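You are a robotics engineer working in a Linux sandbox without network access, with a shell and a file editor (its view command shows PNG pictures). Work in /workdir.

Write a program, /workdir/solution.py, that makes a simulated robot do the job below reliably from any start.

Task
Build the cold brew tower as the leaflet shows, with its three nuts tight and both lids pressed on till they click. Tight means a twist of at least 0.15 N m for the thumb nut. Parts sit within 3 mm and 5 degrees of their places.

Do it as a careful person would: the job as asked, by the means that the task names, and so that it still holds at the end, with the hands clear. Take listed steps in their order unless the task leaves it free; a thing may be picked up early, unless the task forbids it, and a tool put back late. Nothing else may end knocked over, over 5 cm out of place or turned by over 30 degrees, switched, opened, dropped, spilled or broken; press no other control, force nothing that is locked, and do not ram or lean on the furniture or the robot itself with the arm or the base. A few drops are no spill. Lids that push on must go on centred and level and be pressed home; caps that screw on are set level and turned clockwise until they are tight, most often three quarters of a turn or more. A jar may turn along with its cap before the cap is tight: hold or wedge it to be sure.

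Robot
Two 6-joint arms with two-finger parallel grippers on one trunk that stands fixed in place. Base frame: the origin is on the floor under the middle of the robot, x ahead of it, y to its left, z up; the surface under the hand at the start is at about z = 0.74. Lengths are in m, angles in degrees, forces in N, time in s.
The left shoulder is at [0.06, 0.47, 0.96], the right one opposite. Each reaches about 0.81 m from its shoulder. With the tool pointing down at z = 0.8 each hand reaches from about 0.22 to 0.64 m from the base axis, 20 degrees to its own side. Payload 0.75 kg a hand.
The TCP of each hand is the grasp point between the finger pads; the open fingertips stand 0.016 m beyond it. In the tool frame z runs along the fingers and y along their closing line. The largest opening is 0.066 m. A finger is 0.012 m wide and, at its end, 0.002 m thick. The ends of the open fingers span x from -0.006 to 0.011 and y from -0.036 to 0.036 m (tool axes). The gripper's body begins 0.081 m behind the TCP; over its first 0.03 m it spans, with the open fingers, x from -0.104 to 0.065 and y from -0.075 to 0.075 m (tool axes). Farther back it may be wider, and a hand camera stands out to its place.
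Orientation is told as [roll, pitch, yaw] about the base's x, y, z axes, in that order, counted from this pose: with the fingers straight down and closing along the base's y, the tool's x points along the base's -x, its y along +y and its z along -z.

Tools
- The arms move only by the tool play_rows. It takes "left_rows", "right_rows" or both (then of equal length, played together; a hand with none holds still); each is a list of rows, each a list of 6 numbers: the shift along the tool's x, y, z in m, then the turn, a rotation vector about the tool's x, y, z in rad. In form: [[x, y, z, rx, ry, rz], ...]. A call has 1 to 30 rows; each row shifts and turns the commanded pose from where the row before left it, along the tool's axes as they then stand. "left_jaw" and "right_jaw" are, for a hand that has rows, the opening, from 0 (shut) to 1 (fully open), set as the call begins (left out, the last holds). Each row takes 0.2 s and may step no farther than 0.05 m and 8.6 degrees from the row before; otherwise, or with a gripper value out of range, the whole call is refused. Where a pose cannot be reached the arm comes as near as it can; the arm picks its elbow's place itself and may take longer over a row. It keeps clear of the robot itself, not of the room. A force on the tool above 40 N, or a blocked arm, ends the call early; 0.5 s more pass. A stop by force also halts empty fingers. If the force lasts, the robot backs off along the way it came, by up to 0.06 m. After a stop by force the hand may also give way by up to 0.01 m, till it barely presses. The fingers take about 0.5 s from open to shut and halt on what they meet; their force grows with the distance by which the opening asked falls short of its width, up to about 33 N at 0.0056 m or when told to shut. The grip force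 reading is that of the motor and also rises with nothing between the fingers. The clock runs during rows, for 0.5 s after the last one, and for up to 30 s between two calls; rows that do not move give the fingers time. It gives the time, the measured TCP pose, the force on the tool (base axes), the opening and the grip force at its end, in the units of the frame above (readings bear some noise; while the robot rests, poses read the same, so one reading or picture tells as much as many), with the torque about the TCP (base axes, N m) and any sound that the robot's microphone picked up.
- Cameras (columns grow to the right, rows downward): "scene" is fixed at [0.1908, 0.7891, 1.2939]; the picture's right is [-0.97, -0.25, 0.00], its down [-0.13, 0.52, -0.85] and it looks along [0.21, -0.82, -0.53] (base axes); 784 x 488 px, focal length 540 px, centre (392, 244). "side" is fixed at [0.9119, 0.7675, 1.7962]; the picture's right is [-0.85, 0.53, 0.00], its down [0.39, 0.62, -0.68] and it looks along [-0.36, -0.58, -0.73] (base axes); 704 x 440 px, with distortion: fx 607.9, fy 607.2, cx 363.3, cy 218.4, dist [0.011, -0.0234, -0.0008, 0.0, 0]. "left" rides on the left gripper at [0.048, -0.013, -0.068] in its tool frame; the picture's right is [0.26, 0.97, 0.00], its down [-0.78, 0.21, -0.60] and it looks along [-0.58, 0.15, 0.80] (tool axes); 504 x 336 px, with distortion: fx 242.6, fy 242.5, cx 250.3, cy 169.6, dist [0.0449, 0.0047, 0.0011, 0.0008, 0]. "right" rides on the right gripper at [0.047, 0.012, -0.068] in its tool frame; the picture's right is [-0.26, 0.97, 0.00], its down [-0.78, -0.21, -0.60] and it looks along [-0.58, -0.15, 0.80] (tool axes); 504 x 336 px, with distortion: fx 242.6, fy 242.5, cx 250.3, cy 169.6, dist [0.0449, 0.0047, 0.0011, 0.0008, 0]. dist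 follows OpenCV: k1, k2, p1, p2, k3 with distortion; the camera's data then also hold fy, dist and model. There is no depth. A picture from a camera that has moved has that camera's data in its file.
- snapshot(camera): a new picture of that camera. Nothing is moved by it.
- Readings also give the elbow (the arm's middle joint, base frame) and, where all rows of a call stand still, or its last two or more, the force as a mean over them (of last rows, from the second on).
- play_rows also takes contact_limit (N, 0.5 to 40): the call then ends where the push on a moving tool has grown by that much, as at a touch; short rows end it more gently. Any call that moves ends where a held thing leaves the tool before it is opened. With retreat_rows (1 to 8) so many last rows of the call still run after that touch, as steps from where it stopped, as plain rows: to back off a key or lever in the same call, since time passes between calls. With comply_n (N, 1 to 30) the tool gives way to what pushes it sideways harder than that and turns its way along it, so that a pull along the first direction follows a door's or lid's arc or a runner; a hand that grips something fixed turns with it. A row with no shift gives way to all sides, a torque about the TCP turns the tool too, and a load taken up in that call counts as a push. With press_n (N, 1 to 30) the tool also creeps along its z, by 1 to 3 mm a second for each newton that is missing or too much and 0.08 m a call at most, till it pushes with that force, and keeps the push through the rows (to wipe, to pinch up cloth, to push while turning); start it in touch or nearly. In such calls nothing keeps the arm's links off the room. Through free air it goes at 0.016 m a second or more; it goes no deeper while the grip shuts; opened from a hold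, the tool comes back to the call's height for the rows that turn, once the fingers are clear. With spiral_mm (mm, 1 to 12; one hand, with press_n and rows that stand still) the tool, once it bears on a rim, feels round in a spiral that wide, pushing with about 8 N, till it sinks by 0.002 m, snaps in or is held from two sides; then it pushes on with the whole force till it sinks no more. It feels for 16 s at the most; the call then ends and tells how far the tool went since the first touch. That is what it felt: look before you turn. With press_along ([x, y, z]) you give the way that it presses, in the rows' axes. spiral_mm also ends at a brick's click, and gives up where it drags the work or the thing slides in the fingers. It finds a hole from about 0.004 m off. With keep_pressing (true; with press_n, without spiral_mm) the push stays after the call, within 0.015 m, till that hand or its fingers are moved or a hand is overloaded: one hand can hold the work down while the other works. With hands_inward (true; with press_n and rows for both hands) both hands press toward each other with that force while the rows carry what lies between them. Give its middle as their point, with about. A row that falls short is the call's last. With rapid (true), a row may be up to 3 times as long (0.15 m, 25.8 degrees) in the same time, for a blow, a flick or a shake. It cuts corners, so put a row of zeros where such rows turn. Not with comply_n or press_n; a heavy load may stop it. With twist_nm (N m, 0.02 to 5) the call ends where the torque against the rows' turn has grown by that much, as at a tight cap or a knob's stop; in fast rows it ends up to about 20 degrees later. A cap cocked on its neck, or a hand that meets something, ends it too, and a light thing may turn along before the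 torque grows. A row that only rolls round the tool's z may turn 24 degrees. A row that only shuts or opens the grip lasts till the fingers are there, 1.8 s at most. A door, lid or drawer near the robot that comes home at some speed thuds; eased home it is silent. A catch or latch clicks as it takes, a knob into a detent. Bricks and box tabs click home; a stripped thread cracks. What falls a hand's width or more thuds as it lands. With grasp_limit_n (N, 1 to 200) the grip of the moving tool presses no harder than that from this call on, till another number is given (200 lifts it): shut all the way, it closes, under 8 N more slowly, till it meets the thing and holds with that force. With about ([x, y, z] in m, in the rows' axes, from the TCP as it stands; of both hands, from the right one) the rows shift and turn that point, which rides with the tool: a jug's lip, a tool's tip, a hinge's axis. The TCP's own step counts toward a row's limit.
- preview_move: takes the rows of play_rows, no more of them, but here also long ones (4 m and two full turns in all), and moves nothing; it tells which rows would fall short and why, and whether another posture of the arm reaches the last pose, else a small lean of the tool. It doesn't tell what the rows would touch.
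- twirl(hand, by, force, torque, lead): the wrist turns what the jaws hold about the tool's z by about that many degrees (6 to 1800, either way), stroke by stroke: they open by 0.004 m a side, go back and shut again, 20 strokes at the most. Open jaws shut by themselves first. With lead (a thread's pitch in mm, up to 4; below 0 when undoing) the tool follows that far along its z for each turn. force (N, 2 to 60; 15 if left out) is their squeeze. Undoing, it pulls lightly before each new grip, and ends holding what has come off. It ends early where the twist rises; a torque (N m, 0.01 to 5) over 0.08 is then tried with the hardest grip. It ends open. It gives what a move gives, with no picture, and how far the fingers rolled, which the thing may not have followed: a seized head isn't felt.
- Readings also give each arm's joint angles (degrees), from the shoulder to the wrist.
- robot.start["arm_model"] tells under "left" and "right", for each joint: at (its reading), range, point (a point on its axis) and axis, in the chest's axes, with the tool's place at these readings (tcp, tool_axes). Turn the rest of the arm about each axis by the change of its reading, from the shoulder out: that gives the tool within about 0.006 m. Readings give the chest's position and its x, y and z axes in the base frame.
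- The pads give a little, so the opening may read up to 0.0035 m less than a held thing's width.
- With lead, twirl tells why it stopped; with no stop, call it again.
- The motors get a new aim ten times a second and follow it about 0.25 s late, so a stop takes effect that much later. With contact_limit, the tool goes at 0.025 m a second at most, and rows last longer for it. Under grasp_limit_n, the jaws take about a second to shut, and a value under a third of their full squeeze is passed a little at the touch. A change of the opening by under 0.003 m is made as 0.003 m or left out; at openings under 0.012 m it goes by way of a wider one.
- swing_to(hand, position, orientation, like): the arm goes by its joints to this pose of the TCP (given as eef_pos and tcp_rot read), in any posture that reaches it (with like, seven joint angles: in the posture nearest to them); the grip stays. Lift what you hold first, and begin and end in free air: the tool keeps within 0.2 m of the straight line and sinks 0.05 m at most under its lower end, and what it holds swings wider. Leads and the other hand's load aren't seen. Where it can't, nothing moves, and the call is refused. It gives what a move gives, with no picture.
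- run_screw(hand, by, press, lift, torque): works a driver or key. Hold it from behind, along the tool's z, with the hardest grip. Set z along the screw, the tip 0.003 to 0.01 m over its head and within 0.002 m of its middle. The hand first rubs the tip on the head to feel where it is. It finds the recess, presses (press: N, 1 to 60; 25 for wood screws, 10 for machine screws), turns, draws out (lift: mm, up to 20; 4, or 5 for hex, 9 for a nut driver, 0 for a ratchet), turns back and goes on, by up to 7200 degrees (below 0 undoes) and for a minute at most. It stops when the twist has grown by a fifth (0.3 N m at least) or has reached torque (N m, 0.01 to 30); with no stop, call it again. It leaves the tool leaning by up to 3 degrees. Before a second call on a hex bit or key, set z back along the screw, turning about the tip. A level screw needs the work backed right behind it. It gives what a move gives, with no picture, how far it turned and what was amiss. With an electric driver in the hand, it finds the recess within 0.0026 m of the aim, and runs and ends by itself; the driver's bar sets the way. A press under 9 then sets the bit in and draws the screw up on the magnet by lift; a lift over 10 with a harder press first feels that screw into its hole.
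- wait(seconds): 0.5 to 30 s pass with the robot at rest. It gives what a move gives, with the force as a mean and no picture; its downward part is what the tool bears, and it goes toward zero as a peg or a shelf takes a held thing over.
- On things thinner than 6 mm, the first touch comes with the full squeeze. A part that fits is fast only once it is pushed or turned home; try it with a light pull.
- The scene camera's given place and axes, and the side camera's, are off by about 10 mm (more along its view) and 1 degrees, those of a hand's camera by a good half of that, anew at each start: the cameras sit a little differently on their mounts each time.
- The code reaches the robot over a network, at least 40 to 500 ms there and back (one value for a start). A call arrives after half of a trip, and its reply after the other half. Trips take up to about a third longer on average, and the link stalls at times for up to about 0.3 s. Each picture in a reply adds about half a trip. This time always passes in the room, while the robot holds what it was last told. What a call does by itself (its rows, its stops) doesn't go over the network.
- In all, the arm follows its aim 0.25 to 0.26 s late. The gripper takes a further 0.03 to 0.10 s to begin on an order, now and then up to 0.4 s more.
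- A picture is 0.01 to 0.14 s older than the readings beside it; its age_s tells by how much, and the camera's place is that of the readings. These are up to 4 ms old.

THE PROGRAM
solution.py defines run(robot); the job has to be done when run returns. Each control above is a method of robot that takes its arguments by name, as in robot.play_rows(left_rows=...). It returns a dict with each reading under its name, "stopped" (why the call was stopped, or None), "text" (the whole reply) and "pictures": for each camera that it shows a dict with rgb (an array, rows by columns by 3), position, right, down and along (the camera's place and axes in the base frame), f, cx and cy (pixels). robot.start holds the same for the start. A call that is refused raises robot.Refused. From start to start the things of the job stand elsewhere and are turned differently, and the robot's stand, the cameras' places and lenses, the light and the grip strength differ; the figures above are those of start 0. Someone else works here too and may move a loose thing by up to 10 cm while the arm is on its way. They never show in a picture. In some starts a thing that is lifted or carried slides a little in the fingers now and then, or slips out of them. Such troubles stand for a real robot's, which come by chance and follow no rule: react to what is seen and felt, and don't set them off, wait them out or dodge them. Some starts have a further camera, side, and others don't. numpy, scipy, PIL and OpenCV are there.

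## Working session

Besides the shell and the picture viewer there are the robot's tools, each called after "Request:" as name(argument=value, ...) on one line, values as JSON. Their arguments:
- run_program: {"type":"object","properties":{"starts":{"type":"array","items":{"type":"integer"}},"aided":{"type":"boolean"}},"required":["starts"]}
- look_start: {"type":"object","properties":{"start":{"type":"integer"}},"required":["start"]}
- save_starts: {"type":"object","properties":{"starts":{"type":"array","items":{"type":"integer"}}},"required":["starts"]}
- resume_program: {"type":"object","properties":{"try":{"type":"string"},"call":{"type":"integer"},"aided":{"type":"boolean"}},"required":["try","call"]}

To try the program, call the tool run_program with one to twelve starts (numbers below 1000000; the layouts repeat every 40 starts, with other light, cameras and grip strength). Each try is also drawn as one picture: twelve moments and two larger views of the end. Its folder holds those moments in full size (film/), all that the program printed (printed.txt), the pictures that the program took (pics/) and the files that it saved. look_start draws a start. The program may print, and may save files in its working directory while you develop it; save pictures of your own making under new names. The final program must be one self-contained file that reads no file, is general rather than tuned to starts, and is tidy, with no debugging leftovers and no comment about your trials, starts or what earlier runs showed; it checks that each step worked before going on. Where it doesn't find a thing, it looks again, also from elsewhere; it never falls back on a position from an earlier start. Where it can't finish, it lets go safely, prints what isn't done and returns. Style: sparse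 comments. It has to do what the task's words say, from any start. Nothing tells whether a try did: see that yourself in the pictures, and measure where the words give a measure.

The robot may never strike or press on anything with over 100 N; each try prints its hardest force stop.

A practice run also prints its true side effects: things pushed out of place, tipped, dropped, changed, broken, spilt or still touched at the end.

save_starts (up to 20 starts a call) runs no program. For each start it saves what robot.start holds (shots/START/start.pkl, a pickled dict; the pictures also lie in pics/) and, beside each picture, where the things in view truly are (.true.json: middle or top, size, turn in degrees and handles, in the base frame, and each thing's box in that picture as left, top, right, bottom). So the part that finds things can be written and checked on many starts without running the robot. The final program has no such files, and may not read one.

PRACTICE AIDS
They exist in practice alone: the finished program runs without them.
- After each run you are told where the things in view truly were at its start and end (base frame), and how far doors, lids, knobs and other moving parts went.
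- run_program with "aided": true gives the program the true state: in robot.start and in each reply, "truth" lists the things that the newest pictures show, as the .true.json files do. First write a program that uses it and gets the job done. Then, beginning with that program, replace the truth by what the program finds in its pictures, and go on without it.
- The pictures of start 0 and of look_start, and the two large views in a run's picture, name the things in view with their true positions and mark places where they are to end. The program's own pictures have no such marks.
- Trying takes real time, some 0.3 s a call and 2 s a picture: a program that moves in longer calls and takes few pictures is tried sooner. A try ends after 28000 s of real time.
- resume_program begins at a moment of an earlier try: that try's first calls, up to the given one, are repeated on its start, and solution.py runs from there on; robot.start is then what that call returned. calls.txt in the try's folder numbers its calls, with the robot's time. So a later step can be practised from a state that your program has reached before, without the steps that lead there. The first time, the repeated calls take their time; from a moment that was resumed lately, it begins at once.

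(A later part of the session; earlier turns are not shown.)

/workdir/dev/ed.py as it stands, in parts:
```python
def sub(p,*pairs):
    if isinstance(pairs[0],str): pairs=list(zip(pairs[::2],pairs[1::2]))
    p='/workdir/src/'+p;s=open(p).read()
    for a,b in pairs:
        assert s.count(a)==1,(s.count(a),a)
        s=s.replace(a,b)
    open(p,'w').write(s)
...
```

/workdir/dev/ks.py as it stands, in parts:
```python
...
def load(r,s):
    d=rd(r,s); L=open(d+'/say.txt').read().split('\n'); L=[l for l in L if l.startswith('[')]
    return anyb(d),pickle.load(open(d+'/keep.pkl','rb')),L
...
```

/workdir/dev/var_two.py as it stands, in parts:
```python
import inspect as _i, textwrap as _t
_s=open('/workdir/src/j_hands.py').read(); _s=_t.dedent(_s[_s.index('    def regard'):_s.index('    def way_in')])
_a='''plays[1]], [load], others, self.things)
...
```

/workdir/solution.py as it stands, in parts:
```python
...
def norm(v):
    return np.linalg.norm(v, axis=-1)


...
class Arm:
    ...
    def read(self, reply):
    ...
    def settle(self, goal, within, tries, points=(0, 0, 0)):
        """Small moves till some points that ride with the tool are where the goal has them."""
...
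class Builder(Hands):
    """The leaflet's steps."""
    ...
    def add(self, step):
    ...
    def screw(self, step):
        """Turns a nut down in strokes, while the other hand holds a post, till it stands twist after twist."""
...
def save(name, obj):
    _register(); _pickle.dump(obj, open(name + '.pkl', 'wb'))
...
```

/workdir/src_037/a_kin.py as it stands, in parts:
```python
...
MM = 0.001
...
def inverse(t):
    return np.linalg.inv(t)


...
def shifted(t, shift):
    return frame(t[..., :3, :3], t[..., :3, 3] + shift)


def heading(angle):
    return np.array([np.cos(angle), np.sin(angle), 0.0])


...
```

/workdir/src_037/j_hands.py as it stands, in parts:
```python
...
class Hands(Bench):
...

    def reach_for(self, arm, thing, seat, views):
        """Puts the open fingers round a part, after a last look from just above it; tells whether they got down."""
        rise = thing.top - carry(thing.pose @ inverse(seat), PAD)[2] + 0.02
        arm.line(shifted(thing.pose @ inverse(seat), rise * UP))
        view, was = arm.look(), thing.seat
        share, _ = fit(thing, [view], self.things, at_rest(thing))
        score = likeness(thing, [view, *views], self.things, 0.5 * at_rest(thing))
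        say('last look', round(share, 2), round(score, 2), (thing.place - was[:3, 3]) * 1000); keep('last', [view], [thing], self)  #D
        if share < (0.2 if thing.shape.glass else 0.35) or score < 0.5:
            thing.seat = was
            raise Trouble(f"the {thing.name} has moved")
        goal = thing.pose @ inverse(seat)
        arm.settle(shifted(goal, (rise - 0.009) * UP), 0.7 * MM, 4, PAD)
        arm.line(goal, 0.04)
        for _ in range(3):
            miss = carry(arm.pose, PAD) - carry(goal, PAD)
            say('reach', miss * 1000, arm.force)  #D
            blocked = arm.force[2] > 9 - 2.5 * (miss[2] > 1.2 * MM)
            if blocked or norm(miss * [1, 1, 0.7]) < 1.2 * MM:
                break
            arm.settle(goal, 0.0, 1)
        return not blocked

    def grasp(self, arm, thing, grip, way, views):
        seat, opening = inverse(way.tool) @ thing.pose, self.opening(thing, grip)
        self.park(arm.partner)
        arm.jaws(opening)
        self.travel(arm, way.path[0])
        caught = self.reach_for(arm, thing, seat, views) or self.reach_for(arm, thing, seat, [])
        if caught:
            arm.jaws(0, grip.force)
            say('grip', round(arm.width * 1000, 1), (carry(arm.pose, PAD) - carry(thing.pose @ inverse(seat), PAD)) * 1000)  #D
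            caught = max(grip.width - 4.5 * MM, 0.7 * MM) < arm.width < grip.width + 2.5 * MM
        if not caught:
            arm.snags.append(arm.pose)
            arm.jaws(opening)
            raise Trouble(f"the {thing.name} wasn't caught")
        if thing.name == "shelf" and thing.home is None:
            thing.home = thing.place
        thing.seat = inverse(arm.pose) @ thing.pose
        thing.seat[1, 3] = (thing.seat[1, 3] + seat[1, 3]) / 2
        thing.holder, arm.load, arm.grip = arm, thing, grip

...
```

```bash
cd /workdir/dev; export OMP_NUM_THREADS=1; python3 - <<'E'
from ed import *
sub('j_hands.py',"def reach_for(self, arm, thing, seat, views):","def reach_for(self, arm, thing, seat, views, aside=(0, 0, 0)):",
"""        goal = thing.pose @ inverse(seat)
        arm.settle(shifted(goal, (rise""","""        goal = shifted(thing.pose @ inverse(seat), aside)
        arm.settle(shifted(goal, (rise""",
"""        caught = self.reach_for(arm, thing, seat, views) or self.reach_for(arm, thing, seat, [])
""","""        aside = 1.3 * MM * heading(2.4 * len(arm.snags))
        caught = self.reach_for(arm, thing, seat, views) or self.reach_for(arm, thing, seat, [], aside)
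""")
E
grep -n -A4 "^def shifted" ../src/a_kin.py
timeout 60 python3 fake3.py 35 213 2 3 2>&1 | tail -3 | cut -c1-160
cd ..; dev/final.sh; python3 dev/lint.py | tail -4; python3 - <<'E'
import dis,builtins,types,importlib.util,re
sp=importlib.util.spec_from_file_location('s','/workdir/solution.py');m=importlib.util.module_from_spec(sp);sp.loader.exec_module(m)
src=open('/workdir/solution.py').read(); bad=set()
def walk(c):
    for i in dis.get_instructions(c):
        if i.opname=='LOAD_GLOBAL' and not hasattr(m,i.argval) and not hasattr(builtins,i.argval): bad.add((c.co_name,i.argval))
    for k in c.co_consts:
        if isinstance(k,types.CodeType): walk(k)
walk(compile(src,'s','exec')); print('unbound',bad, 'leftovers',re.findall(r'\bsay\(|\bkeep\(|checkpoint|pickle|\bopen\(|truth|#D',src), len(m.LEAFLET), m.Builder.screw.__doc__[:30])
print(m.shifted(m.np.eye(4),(0,0,0))[:3,3], m.shifted(m.np.eye(4),1.3*m.MM*m.heading(2.4))[:3,3])
E
cp solution.py dev/final_038.py; ls runs | grep -c "start2\(3[6-9]\|4[0-5]\)"
```

```text
86:def shifted(t, shift):
87-    return frame(t[..., :3, :3], t[..., :3, 3] + shift)
88-
89-
90-def heading(angle):
[180 125 9] viewpoints 56 doubt 0.109 best 0.106
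[212 177 15] press right 0.52 13
end 17.450501648
[]
attrs never read []
2668 lines; longest 143
unbound set() leftovers [] 19 Turns a nut down in strokes, w
[0. 0. 0.] [-0.00095861  0.0008781   0.        ]
0
```

Request:
run_program(starts=[236,237,238,239,240,241,242,243,244,245])

```text
start 236: the program ran to its end; ended at 3251 s after 1618 calls; force stops 0; side effects: none; picture: runs/038_start236/film.png
truly, at the start (base frame, m): tower base middle [0.437, -0.169, 0.858], turned 129.0 degrees; bamboo sleeve middle [0.615, 0.25, 0.792], turned 90.0 degrees; bamboo sleeve middle [0.615, 0.2, 0.792], turned 90.0 degrees; bamboo sleeve middle [0.615, 0.15, 0.792], turned 90.0 degrees; bamboo sleeve middle [0.615, 0.1, 0.792], turned 90.0 degrees; bamboo sleeve middle [0.615, 0.05, 0.792], turned 90.0 degrees; bamboo sleeve middle [0.615, 0.0, 0.792], turned 90.0 degrees; round shelf middle [0.408, 0.204, 0.759], turned -90.0 degrees; round shelf middle [0.408, 0.046, 0.759], turned -90.0 degrees; cork coaster middle [0.366, -0.353, 0.751], turned -95.0 degrees; coffee beaker middle [0.561, -0.341, 0.775], turned -122.0 degrees; narrow brew cup middle [0.598, -0.504, 0.777], turned 3.0 degrees; filter disc middle [0.487, -0.417, 0.776], turned -139.0 degrees; wide water tank middle [0.472, -0.662, 0.776], turned -170.0 degrees; drip needle middle [0.5, -0.564, 0.789], turned 90.0 degrees; thumb nut middle [0.535, 0.205, 0.754], turned 90.0 degrees
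truly, at the end (base frame, m): tower base middle [0.361, -0.128, 0.858], turned 144.0 degrees; bamboo sleeve middle [0.329, -0.173, 0.91], turned 51.0 degrees; bamboo sleeve middle [0.338, -0.078, 0.91], turned 18.0 degrees; bamboo sleeve middle [0.416, -0.134, 0.91], turned -10.0 degrees; bamboo sleeve middle [0.329, -0.173, 0.807], turned 45.0 degrees; bamboo sleeve middle [0.338, -0.078, 0.807], turned -13.0 degrees; bamboo sleeve middle [0.415, -0.134, 0.807], turned 160.0 degrees; round shelf middle [0.36, -0.128, 0.962], turned 24.0 degrees; round shelf middle [0.36, -0.128, 0.859], turned 144.0 degrees; cork coaster middle [0.361, -0.128, 0.762], turned -114.0 degrees; coffee beaker middle [0.361, -0.129, 0.795], turned -55.0 degrees; narrow brew cup middle [0.36, -0.129, 0.875], turned 88.0 degrees; filter disc middle [0.361, -0.128, 0.897], turned 43.0 degrees; wide water tank middle [0.361, -0.128, 0.986], turned 44.0 degrees; drip needle middle [0.361, -0.128, 1.0], turned 150.0 degrees; thumb nut middle [0.329, -0.173, 0.975], turned 113.0 degrees
Done: coaster
Done: beaker
Done: brown lid
Done: sleeve
Done: sleeve
Done: sleeve
Done: shelf
Done: cup
Done: filter
Done: sleeve
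Done: sleeve
Done: sleeve
Done: shelf
Done: nut
Done: nut
Done: nut
Done: tank
Done: pale lid
Done: needle
The tower is built.

start 237: the program ran to its end; ended at 3864 s after 2005 calls; force stops 0; side effects: none; picture: runs/038_start237/film.png
truly, at the start (base frame, m): tower base middle [0.413, -0.142, 0.858], turned 23.0 degrees; bamboo sleeve middle [0.572, 0.312, 0.792], turned 89.0 degrees; bamboo sleeve middle [0.571, 0.262, 0.792], turned 89.0 degrees; bamboo sleeve middle [0.57, 0.212, 0.792], turned 89.0 degrees; bamboo sleeve middle [0.569, 0.162, 0.792], turned 89.0 degrees; bamboo sleeve middle [0.568, 0.112, 0.792], turned 89.0 degrees; bamboo sleeve middle [0.567, 0.062, 0.792], turned 89.0 degrees; round shelf middle [0.364, 0.271, 0.759], turned -91.0 degrees; round shelf middle [0.361, 0.113, 0.759], turned -91.0 degrees; cork coaster middle [0.319, -0.319, 0.751], turned 46.0 degrees; coffee beaker middle [0.562, -0.371, 0.775], turned 169.0 degrees; narrow brew cup middle [0.656, -0.441, 0.772], turned -19.0 degrees; filter disc middle [0.438, -0.396, 0.776], turned 174.0 degrees; wide water tank middle [0.567, -0.542, 0.781], turned 21.0 degrees; drip needle middle [0.427, -0.545, 0.789], turned 89.0 degrees; thumb nut middle [0.491, 0.269, 0.754], turned 89.0 degrees
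truly, at the end (base frame, m): tower base middle [0.334, -0.059, 0.858], turned 18.0 degrees; bamboo sleeve middle [0.298, -0.1, 0.91], turned 86.0 degrees; bamboo sleeve middle [0.318, -0.006, 0.91], turned 21.0 degrees; bamboo sleeve middle [0.389, -0.07, 0.91], turned 0.0 degrees; bamboo sleeve middle [0.298, -0.101, 0.807], turned 20.0 degrees; bamboo sleeve middle [0.317, -0.006, 0.807], turned 33.0 degrees; bamboo sleeve middle [0.389, -0.07, 0.807], turned 162.0 degrees; round shelf middle [0.335, -0.059, 0.962], turned 18.0 degrees; round shelf middle [0.334, -0.059, 0.859], turned 18.0 degrees; cork coaster middle [0.335, -0.059, 0.762], turned -129.0 degrees; coffee beaker middle [0.336, -0.06, 0.795], turned -77.0 degrees; narrow brew cup middle [0.333, -0.06, 0.875], turned 52.0 degrees; filter disc middle [0.335, -0.06, 0.897], turned -17.0 degrees; wide water tank middle [0.335, -0.059, 0.986], turned 80.0 degrees; drip needle middle [0.335, -0.06, 1.002], turned 80.0 degrees; thumb nut middle [0.298, -0.1, 0.975], turned 167.0 degrees
Done: coaster
Done: beaker
Done: brown lid
Done: sleeve
Done: sleeve
Done: sleeve
Done: shelf
Done: cup
Done: filter
Done: sleeve
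Done: sleeve
Done: sleeve
Done: shelf
Done: nut
Done: nut
Done: nut
Done: tank
Done: pale lid
Done: needle
The tower is built.

start 238: the program ran to its end; ended at 3721 s after 1660 calls; force stops 0; side effects: none; picture: runs/038_start238/film.png
truly, at the start (base frame, m): tower base middle [0.469, -0.084, 0.858], turned 97.0 degrees; bamboo sleeve middle [0.615, 0.35, 0.792], turned 90.0 degrees; bamboo sleeve middle [0.615, 0.3, 0.792], turned 90.0 degrees; bamboo sleeve middle [0.615, 0.25, 0.792], turned 90.0 degrees; bamboo sleeve middle [0.615, 0.2, 0.792], turned 90.0 degrees; bamboo sleeve middle [0.615, 0.15, 0.792], turned 90.0 degrees; bamboo sleeve middle [0.615, 0.1, 0.792], turned 90.0 degrees; round shelf middle [0.408, 0.304, 0.759], turned -90.0 degrees; round shelf middle [0.408, 0.146, 0.759], turned -90.0 degrees; cork coaster middle [0.378, -0.264, 0.751], turned 90.0 degrees; coffee beaker middle [0.605, -0.234, 0.775], turned -84.0 degrees; narrow brew cup middle [0.581, -0.352, 0.777], turned 174.0 degrees; filter disc middle [0.499, -0.336, 0.776], turned 175.0 degrees; wide water tank middle [0.627, -0.494, 0.781], turned 0.0 degrees; drip needle middle [0.497, -0.463, 0.789], turned 90.0 degrees; thumb nut middle [0.535, 0.305, 0.754], turned 90.0 degrees
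truly, at the end (base frame, m): tower base middle [0.369, -0.072, 0.858], turned 142.0 degrees; bamboo sleeve middle [0.335, -0.116, 0.91], turned -37.0 degrees; bamboo sleeve middle [0.348, -0.022, 0.91], turned -28.0 degrees; bamboo sleeve middle [0.424, -0.08, 0.91], turned -40.0 degrees; bamboo sleeve middle [0.335, -0.116, 0.807], turned 27.0 degrees; bamboo sleeve middle [0.348, -0.021, 0.807], turned 82.0 degrees; bamboo sleeve middle [0.423, -0.079, 0.807], turned -29.0 degrees; round shelf middle [0.369, -0.072, 0.962], turned 22.0 degrees; round shelf middle [0.369, -0.072, 0.859], turned 23.0 degrees; cork coaster middle [0.37, -0.072, 0.762], turned -68.0 degrees; coffee beaker middle [0.371, -0.072, 0.795], turned -26.0 degrees; narrow brew cup middle [0.368, -0.072, 0.875], turned -57.0 degrees; filter disc middle [0.369, -0.071, 0.897], turned -9.0 degrees; wide water tank middle [0.369, -0.071, 0.986], turned 52.0 degrees; drip needle middle [0.369, -0.072, 1.002], turned 109.0 degrees; thumb nut middle [0.336, -0.116, 0.975], turned -69.0 degrees
Done: coaster
Done: beaker
Done: brown lid
Done: sleeve
Done: sleeve
Done: sleeve
Done: shelf
Done: cup
Done: filter
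Done: sleeve
Done: sleeve
Done: sleeve
Done: shelf
Done: nut
Done: nut
Done: nut
Done: tank
Done: pale lid
Done: needle
The tower is built.

start 239: the program ran to its end; ended at 4308 s after 2034 calls; force stops 0; side effects: none; picture: runs/038_start239/film.png
truly, at the start (base frame, m): tower base middle [0.418, -0.042, 0.858], turned -161.0 degrees; bamboo sleeve middle [0.615, 0.4, 0.792], turned 90.0 degrees; bamboo sleeve middle [0.615, 0.35, 0.792], turned 90.0 degrees; bamboo sleeve middle [0.615, 0.3, 0.792], turned 90.0 degrees; bamboo sleeve middle [0.615, 0.25, 0.792], turned 90.0 degrees; bamboo sleeve middle [0.615, 0.2, 0.792], turned 90.0 degrees; bamboo sleeve middle [0.615, 0.15, 0.792], turned 90.0 degrees; round shelf middle [0.408, 0.354, 0.759], turned -90.0 degrees; round shelf middle [0.408, 0.196, 0.759], turned -90.0 degrees; cork coaster middle [0.359, -0.226, 0.751], turned -45.0 degrees; coffee beaker middle [0.617, -0.194, 0.775], turned -93.0 degrees; narrow brew cup middle [0.618, -0.335, 0.777], turned -142.0 degrees; filter disc middle [0.502, -0.343, 0.776], turned 143.0 degrees; wide water tank middle [0.637, -0.439, 0.781], turned 121.0 degrees; drip needle middle [0.5, -0.413, 0.789], turned 90.0 degrees; thumb nut middle [0.535, 0.355, 0.754], turned 90.0 degrees
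truly, at the end (base frame, m): tower base middle [0.367, -0.023, 0.858], turned 146.0 degrees; bamboo sleeve middle [0.336, -0.068, 0.91], turned -68.0 degrees; bamboo sleeve middle [0.343, 0.027, 0.91], turned -131.0 degrees; bamboo sleeve middle [0.422, -0.027, 0.91], turned -37.0 degrees; bamboo sleeve middle [0.337, -0.069, 0.807], turned 18.0 degrees; bamboo sleeve middle [0.343, 0.027, 0.807], turned 66.0 degrees; bamboo sleeve middle [0.422, -0.026, 0.807], turned -52.0 degrees; round shelf middle [0.367, -0.022, 0.962], turned -94.0 degrees; round shelf middle [0.367, -0.023, 0.859], turned -94.0 degrees; cork coaster middle [0.368, -0.023, 0.762], turned -86.0 degrees; coffee beaker middle [0.369, -0.022, 0.795], turned -49.0 degrees; narrow brew cup middle [0.367, -0.022, 0.875], turned -32.0 degrees; filter disc middle [0.368, -0.022, 0.897], turned -40.0 degrees; wide water tank middle [0.367, -0.021, 0.986], turned 176.0 degrees; drip needle middle [0.367, -0.021, 1.0], turned -152.0 degrees; thumb nut middle [0.337, -0.068, 0.975], turned 151.0 degrees
Done: coaster
Done: beaker
Done: brown lid
Done: sleeve
Done: sleeve
Done: sleeve
Done: shelf
Done: cup
Done: filter
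Done: sleeve
Done: sleeve
Done: sleeve
Done: shelf
Done: nut
Done: nut
Done: nut
Done: tank
Mishap: the pale lid wasn't caught
Done: pale lid
Done: needle
The tower is built.

start 240: the program ran to its end; ended at 3873 s after 1749 calls; force stops 0; side effects: none; picture: runs/038_start240/film.png
truly, at the start (base frame, m): tower base middle [0.48, -0.045, 0.858], turned 57.0 degrees; bamboo sleeve middle [0.549, 0.37, 0.792], turned 92.0 degrees; bamboo sleeve middle [0.551, 0.32, 0.792], turned 92.0 degrees; bamboo sleeve middle [0.552, 0.27, 0.792], turned 92.0 degrees; bamboo sleeve middle [0.554, 0.22, 0.792], turned 92.0 degrees; bamboo sleeve middle [0.556, 0.17, 0.792], turned 92.0 degrees; bamboo sleeve middle [0.557, 0.121, 0.792], turned 92.0 degrees; round shelf middle [0.344, 0.318, 0.759], turned -88.0 degrees; round shelf middle [0.349, 0.16, 0.759], turned -88.0 degrees; cork coaster middle [0.312, -0.262, 0.751], turned 90.0 degrees; coffee beaker middle [0.549, -0.254, 0.775], turned 72.0 degrees; narrow brew cup middle [0.541, -0.387, 0.777], turned -105.0 degrees; filter disc middle [0.416, -0.327, 0.776], turned -153.0 degrees; wide water tank middle [0.563, -0.563, 0.776], turned -40.0 degrees; drip needle middle [0.431, -0.461, 0.789], turned 90.0 degrees; thumb nut middle [0.471, 0.323, 0.754], turned 92.0 degrees
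truly, at the end (base frame, m): tower base middle [0.336, -0.029, 0.858], turned 24.0 degrees; bamboo sleeve middle [0.304, -0.073, 0.91], turned -86.0 degrees; bamboo sleeve middle [0.314, 0.021, 0.91], turned -74.0 degrees; bamboo sleeve middle [0.391, -0.034, 0.91], turned -54.0 degrees; bamboo sleeve middle [0.304, -0.074, 0.807], turned 8.0 degrees; bamboo sleeve middle [0.313, 0.021, 0.807], turned -99.0 degrees; bamboo sleeve middle [0.39, -0.035, 0.807], turned -55.0 degrees; round shelf middle [0.336, -0.029, 0.962], turned 144.0 degrees; round shelf middle [0.335, -0.029, 0.859], turned 144.0 degrees; cork coaster middle [0.336, -0.03, 0.762], turned -69.0 degrees; coffee beaker middle [0.336, -0.032, 0.795], turned 149.0 degrees; narrow brew cup middle [0.335, -0.029, 0.875], turned 29.0 degrees; filter disc middle [0.335, -0.029, 0.897], turned 7.0 degrees; wide water tank middle [0.336, -0.029, 0.986], turned 27.0 degrees; drip needle middle [0.336, -0.03, 1.0], turned 19.0 degrees; thumb nut middle [0.303, -0.074, 0.975], turned -109.0 degrees
Done: coaster
Done: beaker
Done: brown lid
Done: sleeve
Done: sleeve
Done: sleeve
Done: shelf
Done: cup
Done: filter
Done: sleeve
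Done: sleeve
Done: sleeve
Done: shelf
Mishap: the nut has moved
Done: nut
Done: nut
Done: nut
Done: tank
Done: pale lid
Done: needle
The tower is built.

start 241: the program ran to its end; ended at 3979 s after 1830 calls; force stops 0; side effects: none; picture: runs/038_start241/film.png
truly, at the start (base frame, m): tower base middle [0.388, 0.056, 0.858], turned -83.0 degrees; bamboo sleeve middle [0.558, 0.472, 0.792], turned 90.0 degrees; bamboo sleeve middle [0.558, 0.422, 0.792], turned 90.0 degrees; bamboo sleeve middle [0.558, 0.372, 0.792], turned 90.0 degrees; bamboo sleeve middle [0.559, 0.322, 0.792], turned 90.0 degrees; bamboo sleeve middle [0.559, 0.272, 0.792], turned 90.0 degrees; bamboo sleeve middle [0.559, 0.222, 0.792], turned 90.0 degrees; round shelf middle [0.351, 0.424, 0.759], turned -90.0 degrees; round shelf middle [0.352, 0.266, 0.759], turned -90.0 degrees; cork coaster middle [0.31, -0.137, 0.751], turned -1.0 degrees; coffee beaker middle [0.556, -0.144, 0.775], turned -45.0 degrees; narrow brew cup middle [0.568, -0.297, 0.777], turned -98.0 degrees; filter disc middle [0.656, -0.368, 0.771], turned 79.0 degrees; wide water tank middle [0.458, -0.446, 0.776], turned -79.0 degrees; drip needle middle [0.45, -0.364, 0.789], turned 90.0 degrees; thumb nut middle [0.478, 0.426, 0.754], turned 90.0 degrees
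truly, at the end (base frame, m): tower base middle [0.338, -0.016, 0.858], turned -97.0 degrees; bamboo sleeve middle [0.304, -0.06, 0.91], turned 148.0 degrees; bamboo sleeve middle [0.316, 0.035, 0.91], turned -85.0 degrees; bamboo sleeve middle [0.392, -0.022, 0.91], turned -65.0 degrees; bamboo sleeve middle [0.304, -0.06, 0.807], turned -21.0 degrees; bamboo sleeve middle [0.316, 0.035, 0.807], turned -106.0 degrees; bamboo sleeve middle [0.392, -0.022, 0.807], turned -79.0 degrees; round shelf middle [0.337, -0.015, 0.962], turned 23.0 degrees; round shelf middle [0.337, -0.016, 0.859], turned 143.0 degrees; cork coaster middle [0.338, -0.015, 0.762], turned 0.0 degrees; coffee beaker middle [0.337, -0.016, 0.795], turned -9.0 degrees; narrow brew cup middle [0.337, -0.016, 0.875], turned -32.0 degrees; filter disc middle [0.337, -0.017, 0.897], turned 114.0 degrees; wide water tank middle [0.338, -0.015, 0.986], turned 149.0 degrees; drip needle middle [0.339, -0.014, 1.0], turned 122.0 degrees; thumb nut middle [0.305, -0.06, 0.975], turned 140.0 degrees
Mishap: the coaster wasn't caught
Done: coaster
Mishap: the beaker has slipped from the fingers
Done: beaker
Done: brown lid
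Done: sleeve
Done: sleeve
Done: sleeve
Done: shelf
Done: cup
Done: filter
Done: sleeve
Done: sleeve
Done: sleeve
Done: shelf
Done: nut
Done: nut
Done: nut
Mishap: the tank has slipped from the fingers
Done: tank
Done: pale lid
Done: needle
The tower is built.

start 242: the program ran to its end; ended at 3372 s after 1739 calls; force stops 0; side effects: none; picture: runs/038_start242/film.png
truly, at the start (base frame, m): tower base middle [0.54, 0.015, 0.858], turned 110.0 degrees; bamboo sleeve middle [0.602, 0.42, 0.792], turned 89.0 degrees; bamboo sleeve middle [0.601, 0.37, 0.792], turned 89.0 degrees; bamboo sleeve middle [0.6, 0.32, 0.792], turned 89.0 degrees; bamboo sleeve middle [0.6, 0.27, 0.792], turned 89.0 degrees; bamboo sleeve middle [0.599, 0.22, 0.792], turned 89.0 degrees; bamboo sleeve middle [0.598, 0.17, 0.792], turned 89.0 degrees; round shelf middle [0.394, 0.377, 0.759], turned -91.0 degrees; round shelf middle [0.392, 0.219, 0.759], turned -91.0 degrees; cork coaster middle [0.375, -0.207, 0.751], turned 89.0 degrees; coffee beaker middle [0.583, -0.188, 0.775], turned 13.0 degrees; narrow brew cup middle [0.586, -0.278, 0.777], turned -167.0 degrees; filter disc middle [0.497, -0.235, 0.776], turned -37.0 degrees; wide water tank middle [0.44, -0.508, 0.776], turned -5.0 degrees; drip needle middle [0.492, -0.407, 0.789], turned 89.0 degrees; thumb nut middle [0.521, 0.376, 0.754], turned 89.0 degrees
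truly, at the end (base frame, m): tower base middle [0.364, -0.023, 0.858], turned 142.0 degrees; bamboo sleeve middle [0.33, -0.066, 0.91], turned -64.0 degrees; bamboo sleeve middle [0.343, 0.028, 0.91], turned -120.0 degrees; bamboo sleeve middle [0.418, -0.031, 0.91], turned -29.0 degrees; bamboo sleeve middle [0.33, -0.066, 0.807], turned 19.0 degrees; bamboo sleeve middle [0.343, 0.029, 0.807], turned 50.0 degrees; bamboo sleeve middle [0.418, -0.031, 0.807], turned -51.0 degrees; round shelf middle [0.363, -0.023, 0.962], turned 22.0 degrees; round shelf middle [0.364, -0.022, 0.859], turned -98.0 degrees; cork coaster middle [0.364, -0.023, 0.762], turned 45.0 degrees; coffee beaker middle [0.363, -0.024, 0.795], turned 47.0 degrees; narrow brew cup middle [0.363, -0.023, 0.875], turned -134.0 degrees; filter disc middle [0.363, -0.024, 0.897], turned -14.0 degrees; wide water tank middle [0.363, -0.022, 0.986], turned -169.0 degrees; drip needle middle [0.362, -0.022, 1.002], turned 62.0 degrees; thumb nut middle [0.33, -0.066, 0.975], turned -163.0 degrees
Done: coaster
Done: beaker
Done: brown lid
Done: sleeve
Done: sleeve
Done: sleeve
Done: shelf
Done: cup
Done: filter
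Done: sleeve
Done: sleeve
Done: sleeve
Done: shelf
Done: nut
Done: nut
Done: nut
Done: tank
Done: pale lid
Done: needle
The tower is built.

start 243: the program ran to its end; ended at 3421 s after 1740 calls; force stops 0; side effects: none; picture: runs/038_start243/film.png
truly, at the start (base frame, m): tower base middle [0.474, -0.136, 0.858], turned 124.0 degrees; bamboo sleeve middle [0.57, 0.322, 0.792], turned 89.0 degrees; bamboo sleeve middle [0.569, 0.272, 0.792], turned 89.0 degrees; bamboo sleeve middle [0.567, 0.222, 0.792], turned 89.0 degrees; bamboo sleeve middle [0.566, 0.172, 0.792], turned 89.0 degrees; bamboo sleeve middle [0.565, 0.122, 0.792], turned 89.0 degrees; bamboo sleeve middle [0.564, 0.073, 0.792], turned 89.0 degrees; round shelf middle [0.362, 0.281, 0.759], turned -91.0 degrees; round shelf middle [0.358, 0.123, 0.759], turned -91.0 degrees; cork coaster middle [0.324, -0.33, 0.751], turned 88.0 degrees; coffee beaker middle [0.684, -0.472, 0.77], turned -10.0 degrees; narrow brew cup middle [0.539, -0.328, 0.777], turned -41.0 degrees; filter disc middle [0.42, -0.447, 0.776], turned 47.0 degrees; wide water tank middle [0.495, -0.511, 0.781], turned 4.0 degrees; drip needle middle [0.437, -0.533, 0.789], turned 88.0 degrees; thumb nut middle [0.489, 0.279, 0.754], turned 89.0 degrees
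truly, at the end (base frame, m): tower base middle [0.341, -0.052, 0.858], turned 142.0 degrees; bamboo sleeve middle [0.306, -0.095, 0.91], turned -67.0 degrees; bamboo sleeve middle [0.32, 0.0, 0.91], turned -50.0 degrees; bamboo sleeve middle [0.395, -0.059, 0.91], turned -28.0 degrees; bamboo sleeve middle [0.306, -0.095, 0.807], turned 17.0 degrees; bamboo sleeve middle [0.319, 0.0, 0.807], turned 78.0 degrees; bamboo sleeve middle [0.394, -0.059, 0.807], turned -38.0 degrees; round shelf middle [0.34, -0.051, 0.962], turned 142.0 degrees; round shelf middle [0.341, -0.052, 0.859], turned -98.0 degrees; cork coaster middle [0.341, -0.052, 0.762], turned -70.0 degrees; coffee beaker middle [0.342, -0.051, 0.795], turned 15.0 degrees; narrow brew cup middle [0.341, -0.052, 0.875], turned -12.0 degrees; filter disc middle [0.342, -0.051, 0.897], turned -137.0 degrees; wide water tank middle [0.341, -0.051, 0.986], turned -165.0 degrees; drip needle middle [0.341, -0.05, 1.0], turned 17.0 degrees; thumb nut middle [0.307, -0.095, 0.975], turned 177.0 degrees
Done: coaster
Done: beaker
Done: brown lid
Done: sleeve
Done: sleeve
Done: sleeve
Done: shelf
Done: cup
Done: filter
Done: sleeve
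Done: sleeve
Done: sleeve
Done: shelf
Done: nut
Done: nut
Done: nut
Done: tank
Done: pale lid
Done: needle
The tower is built.

start 244: the program ran to its end; ended at 3747 s after 1829 calls; force stops 0; side effects: none; picture: runs/038_start244/film.png
truly, at the start (base frame, m): tower base middle [0.48, 0.044, 0.858], turned -99.0 degrees; bamboo sleeve middle [0.56, 0.463, 0.792], turned 92.0 degrees; bamboo sleeve middle [0.562, 0.413, 0.792], turned 92.0 degrees; bamboo sleeve middle [0.564, 0.364, 0.792], turned 92.0 degrees; bamboo sleeve middle [0.565, 0.314, 0.792], turned 92.0 degrees; bamboo sleeve middle [0.567, 0.264, 0.792], turned 92.0 degrees; bamboo sleeve middle [0.569, 0.214, 0.792], turned 92.0 degrees; round shelf middle [0.355, 0.411, 0.759], turned -88.0 degrees; round shelf middle [0.36, 0.253, 0.759], turned -88.0 degrees; cork coaster middle [0.344, -0.188, 0.751], turned -17.0 degrees; coffee beaker middle [0.67, -0.275, 0.77], turned 149.0 degrees; narrow brew cup middle [0.56, -0.125, 0.777], turned 15.0 degrees; filter disc middle [0.57, -0.373, 0.776], turned 67.0 degrees; wide water tank middle [0.45, -0.447, 0.776], turned -68.0 degrees; drip needle middle [0.45, -0.363, 0.789], turned 90.0 degrees; thumb nut middle [0.482, 0.416, 0.754], turned 92.0 degrees
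truly, at the end (base frame, m): tower base middle [0.336, -0.018, 0.858], turned -94.0 degrees; bamboo sleeve middle [0.304, -0.063, 0.91], turned 175.0 degrees; bamboo sleeve middle [0.312, 0.032, 0.91], turned -11.0 degrees; bamboo sleeve middle [0.391, -0.022, 0.91], turned -29.0 degrees; bamboo sleeve middle [0.305, -0.063, 0.807], turned 8.0 degrees; bamboo sleeve middle [0.312, 0.032, 0.807], turned -100.0 degrees; bamboo sleeve middle [0.39, -0.022, 0.807], turned -70.0 degrees; round shelf middle [0.336, -0.017, 0.962], turned 25.0 degrees; round shelf middle [0.336, -0.017, 0.859], turned 146.0 degrees; cork coaster middle [0.337, -0.018, 0.762], turned -72.0 degrees; coffee beaker middle [0.337, -0.018, 0.795], turned -180.0 degrees; narrow brew cup middle [0.337, -0.016, 0.875], turned 46.0 degrees; filter disc middle [0.336, -0.016, 0.897], turned 111.0 degrees; wide water tank middle [0.336, -0.018, 0.986], turned -140.0 degrees; drip needle middle [0.337, -0.017, 1.0], turned -90.0 degrees; thumb nut middle [0.305, -0.063, 0.975], turned -127.0 degrees
Done: coaster
Done: beaker
Done: brown lid
Done: sleeve
Done: sleeve
Done: sleeve
Done: shelf
Done: cup
Done: filter
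Done: sleeve
Done: sleeve
Done: sleeve
Done: shelf
Done: nut
Done: nut
Done: nut
Done: tank
Done: pale lid
Done: needle
The tower is built.

start 245: the program ran to its end; ended at 3838 s after 1759 calls; force stops 0; side effects: none; picture: runs/038_start245/film.png
truly, at the start (base frame, m): tower base middle [0.482, -0.131, 0.858], turned 23.0 degrees; bamboo sleeve middle [0.565, 0.3, 0.792], turned 90.0 degrees; bamboo sleeve middle [0.565, 0.25, 0.792], turned 90.0 degrees; bamboo sleeve middle [0.565, 0.2, 0.792], turned 90.0 degrees; bamboo sleeve middle [0.565, 0.15, 0.792], turned 90.0 degrees; bamboo sleeve middle [0.565, 0.1, 0.792], turned 90.0 degrees; bamboo sleeve middle [0.565, 0.05, 0.792], turned 90.0 degrees; round shelf middle [0.358, 0.254, 0.759], turned -90.0 degrees; round shelf middle [0.358, 0.096, 0.759], turned -90.0 degrees; cork coaster middle [0.332, -0.314, 0.751], turned 64.0 degrees; coffee beaker middle [0.577, -0.295, 0.775], turned -40.0 degrees; narrow brew cup middle [0.659, -0.417, 0.772], turned 27.0 degrees; filter disc middle [0.392, -0.393, 0.776], turned 7.0 degrees; wide water tank middle [0.532, -0.513, 0.781], turned -103.0 degrees; drip needle middle [0.45, -0.526, 0.789], turned 91.0 degrees; thumb nut middle [0.485, 0.255, 0.754], turned 90.0 degrees
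truly, at the end (base frame, m): tower base middle [0.338, -0.078, 0.858], turned 20.0 degrees; bamboo sleeve middle [0.302, -0.119, 0.91], turned -65.0 degrees; bamboo sleeve middle [0.318, -0.026, 0.91], turned -32.0 degrees; bamboo sleeve middle [0.392, -0.086, 0.91], turned -52.0 degrees; bamboo sleeve middle [0.302, -0.12, 0.807], turned 20.0 degrees; bamboo sleeve middle [0.318, -0.025, 0.807], turned -72.0 degrees; bamboo sleeve middle [0.392, -0.087, 0.807], turned 154.0 degrees; round shelf middle [0.337, -0.077, 0.962], turned 20.0 degrees; round shelf middle [0.337, -0.077, 0.859], turned -100.0 degrees; cork coaster middle [0.338, -0.078, 0.762], turned -95.0 degrees; coffee beaker middle [0.337, -0.078, 0.795], turned -3.0 degrees; narrow brew cup middle [0.337, -0.078, 0.875], turned 95.0 degrees; filter disc middle [0.337, -0.079, 0.897], turned 171.0 degrees; wide water tank middle [0.338, -0.076, 0.986], turned -42.0 degrees; drip needle middle [0.338, -0.076, 1.0], turned -80.0 degrees; thumb nut middle [0.302, -0.12, 0.975], turned -81.0 degrees
Done: coaster
Done: beaker
Done: brown lid
Done: sleeve
Done: sleeve
Done: sleeve
Done: shelf
Done: cup
Done: filter
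Done: sleeve
Done: sleeve
Done: sleeve
Done: shelf
Done: nut
Done: nut
Mishap: no way to bring the nut in
Done: nut
Done: tank
Mishap: the pale lid wasn't caught
Done: pale lid
Done: needle
The tower is built.
```

```bash
cd /workdir; cmp solution.py dev/final_038.py && cmp solution.py runs/038_start240/solution.py && echo "solution.py is the file that was run"; ls runs/038_start240 runs/038_start240/film; ls runs/038_start240/pics | wc -l; ls runs/038_start240/pics | tail -8; tail -5 runs/038_start240/calls.txt; python3 -c "
from PIL import Image; import glob
print(Image.open('runs/038_start240/film.png').size,[ (f.split('/')[-1],Image.open(f).size) for f in sorted(glob.glob('runs/038_start240/film/*.png'))][-4:])"
```

```text
solution.py is the file that was run
runs/038_start240:
calls.txt
film
film.png
pics
printed.txt
solution.py

runs/038_start240/film:
00_0s.png
01_73s.png
02_173s.png
03_322s.png
04_624s.png
05_957s.png
06_1315s.png
07_1811s.png
08_2472s.png
09_2885s.png
10_3371s.png
11_3873s.png
794
988_right.json
988_right.png
989_left.json
989_left.png
995_right.json
995_right.png
997_left.json
997_left.png
1745 3862.9 s swing_to
1746 3864.7 s play_rows
1747 3867.7 s play_rows
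1748 3869.0 s swing_to
1749 3872.5 s play_rows
(1280, 1000) [('08_2472s.png', (640, 400)), ('09_2885s.png', (640, 400)), ('10_3371s.png', (640, 400)), ('11_3873s.png', (640, 400))]
```

View /workdir/runs/038_start240/film.png

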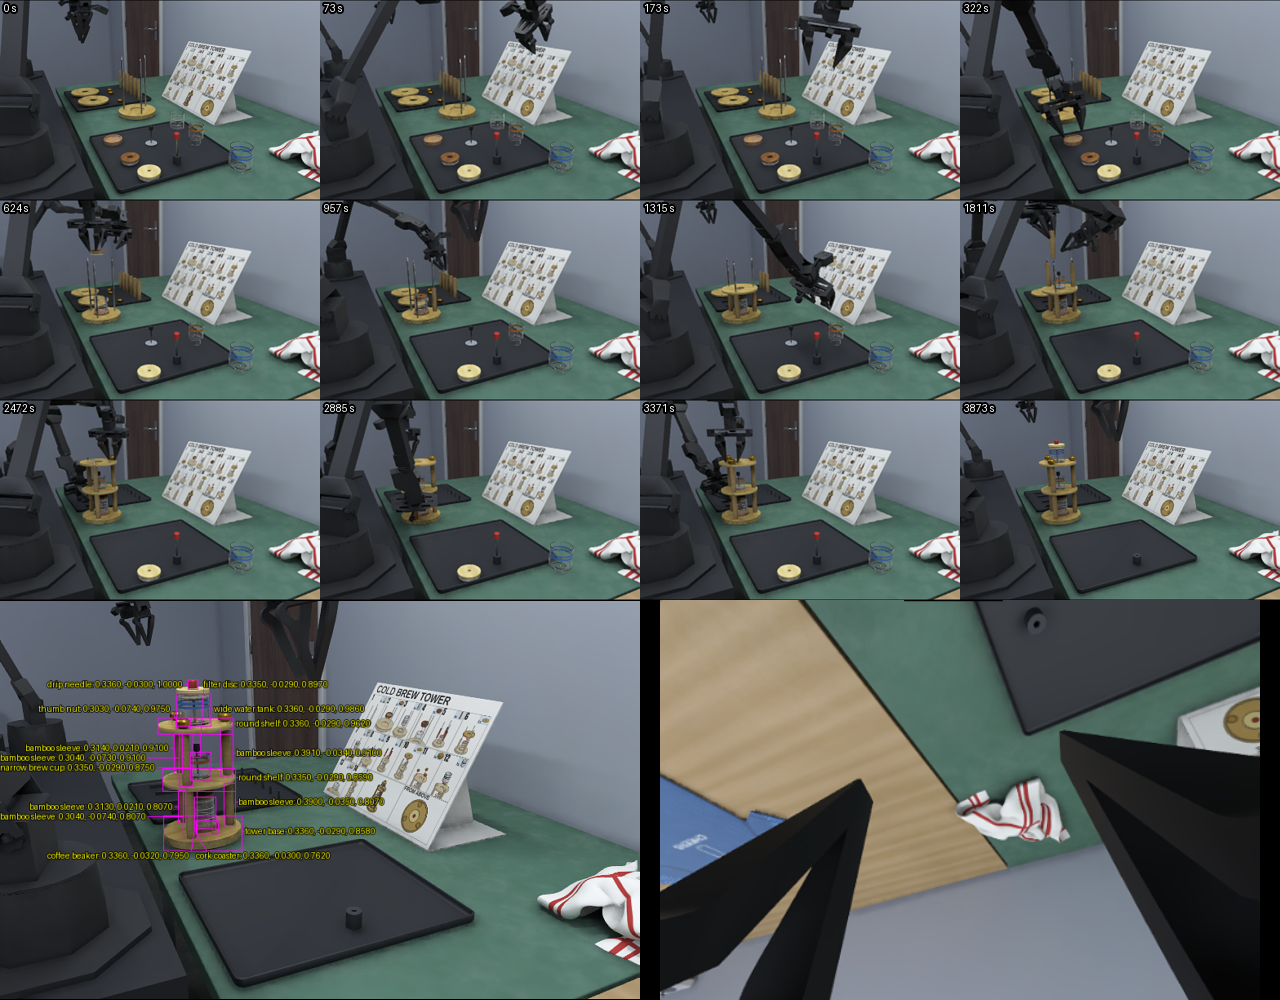

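```bash
cd /workdir; python3 - <<'E'
import glob,re,numpy as np
from PIL import Image,ImageDraw
# base, coaster, beaker, cup, filter, tank, needle (mm, from the run's true end places)
T={236:[(361,-128),(361,-128),(361,-129),(360,-129),(361,-128),(361,-128),(361,-128)],
237:[(334,-59),(335,-59),(336,-60),(333,-60),(335,-60),(335,-59),(335,-60)],
238:[(369,-72),(370,-72),(371,-72),(368,-72),(369,-71),(369,-71),(369,-72)],
239:[(367,-23),(368,-23),(369,-22),(367,-22),(368,-22),(367,-21),(367,-21)],
240:[(336,-29),(336,-30),(336,-32),(335,-29),(335,-29),(336,-29),(336,-30)],
241:[(338,-16),(338,-15),(337,-16),(337,-16),(337,-17),(338,-15),(339,-14)],
242:[(364,-23),(364,-23),(363,-24),(363,-23),(363,-24),(363,-22),(362,-22)],
243:[(341,-52),(341,-52),(342,-51),(341,-52),(342,-51),(341,-51),(341,-50)],
244:[(336,-18),(337,-18),(337,-18),(337,-16),(336,-16),(336,-18),(337,-17)],
245:[(338,-78),(338,-78),(337,-78),(337,-78),(337,-79),(338,-76),(338,-76)]}
N='coaster beaker cup filter tank needle'.split()
for s,p in T.items():
    d=np.linalg.norm(np.array(p[1:])-p[0],axis=1); print(s,N[d.argmax()],d.max().round(1))
M=Image.new('RGB',(5*330,2*540))
for i,s in enumerate(T):
    im=Image.open(sorted(glob.glob(f'runs/038_start{s}/film/11_*.png'))[0]).convert('RGB').crop((90,20,310,380)).resize((330,540),Image.LANCZOS)
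    ImageDraw.Draw(im).text((4,4),str(s),fill='yellow'); M.paste(im,(i%5*330,i//5*540))
M.save('pics/ends_038.png')
E
grep -h -B0 -A2 "slipped" runs/038_start241/printed.txt; grep -n "#" solution.py | grep -v "^[0-9]*:# ---" | cut -c1-170
```

```text
236 cup 1.4
237 beaker 2.2
238 beaker 2.0
239 beaker 2.2
240 beaker 3.0
241 needle 2.2
242 needle 2.2
243 needle 2.0
244 cup 2.2
245 tank 2.0
Mishap: the beaker has slipped from the fingers
Done: beaker
Done: brown lid
--
Mishap: the tank has slipped from the fingers
Done: tank
Done: pale lid
198:# Cross-sections (z, x from, x to, y from, y to) in mm, in the axes that the right tool has with the joints beyond at zero.
304:            # The robot itself keeps its arms apart by their readings.
524:        if np.abs(self.q - goal).max() > 1.8 * DEG:  # rows may be cut short unannounced
923:# How far a part may lean when it has fallen over, in degrees, and how high its foot then lies, in mm.
1193:# Rims to look for, as radius and height above the table; a painted circle on the part; and its hue. Lengths in mm.
1293:        off = min(off, 0.8)  # these take on the colours round them
1997:# Twists as read, in N m; the wrist's own friction is about 0.06 of them.
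2304:                arm.settle(arm.pose, 0.0, 1)  # under a side load, the lid would hook on a finger
```

View /workdir/pics/ends_038.png

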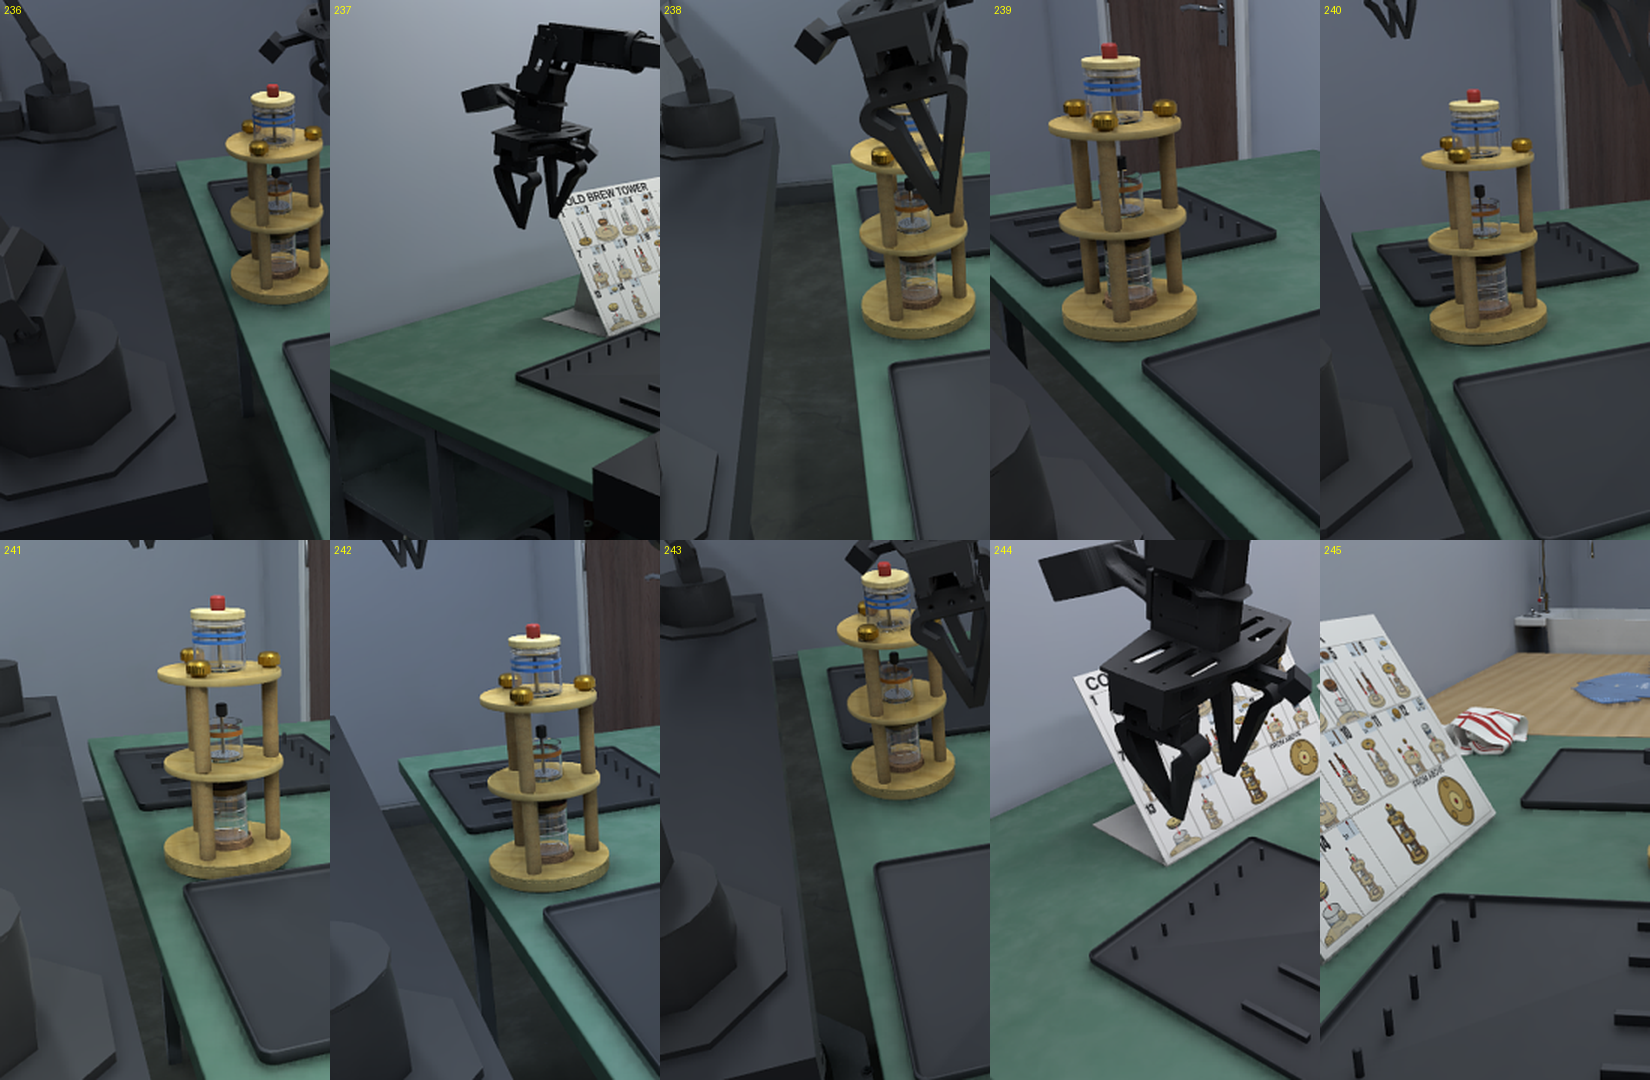

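```bash
cd /workdir; python3 - <<'E'
import glob,json,numpy as np
from PIL import Image,ImageDraw
P={236:(361,-128),237:(335,-59),238:(369,-71),242:(363,-22),244:(336,-18),245:(338,-76)}
M=Image.new('RGB',(1620,400+2*270))
for i,s in enumerate((237,244,245)):
    im=Image.open(sorted(glob.glob(f'runs/038_start{s}/film/11_*.png'))[0]).convert('RGB').crop((100,0,640,400))
    ImageDraw.Draw(im).text((4,4),str(s),fill='yellow'); M.paste(im,(i*540,0))
for i,(s,(x,y)) in enumerate(P.items()):
    fs=sorted(glob.glob(f'runs/038_start{s}/pics/*.json'),key=lambda f:int(f.split('/')[-1].split('_')[0]))[-9:]
    C=[]
    for f in fs:
        c=json.load(open(f)); r=np.array([x/1e3,y/1e3,1.02])-c['position']; z=r@c['along']
        u,v=c['cx']+c['f']*(r@c['right'])/z,c['cy']+c['f']*(r@c['down'])/z
        if z>0 and 30<u<474 and 30<v<306: C.append((abs(r[2])/np.linalg.norm(r)+z,f,u,v,c['f']*0.05/z))
    for k,(_,f,u,v,h) in enumerate(sorted(C)[:2]):
        im=Image.open(f[:-5]+'.png').convert('RGB').crop((int(u-h),int(v-h),int(u+h),int(v+h))).resize((270,270),Image.BICUBIC).rotate(180)
        ImageDraw.Draw(im).text((4,4),f"{s} {f.split('/')[-1][:-5]}",fill='red'); M.paste(im,(i*270,400+k*270))
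M.save('pics/ends_038b.png')
E
```

```text
(no output)
```

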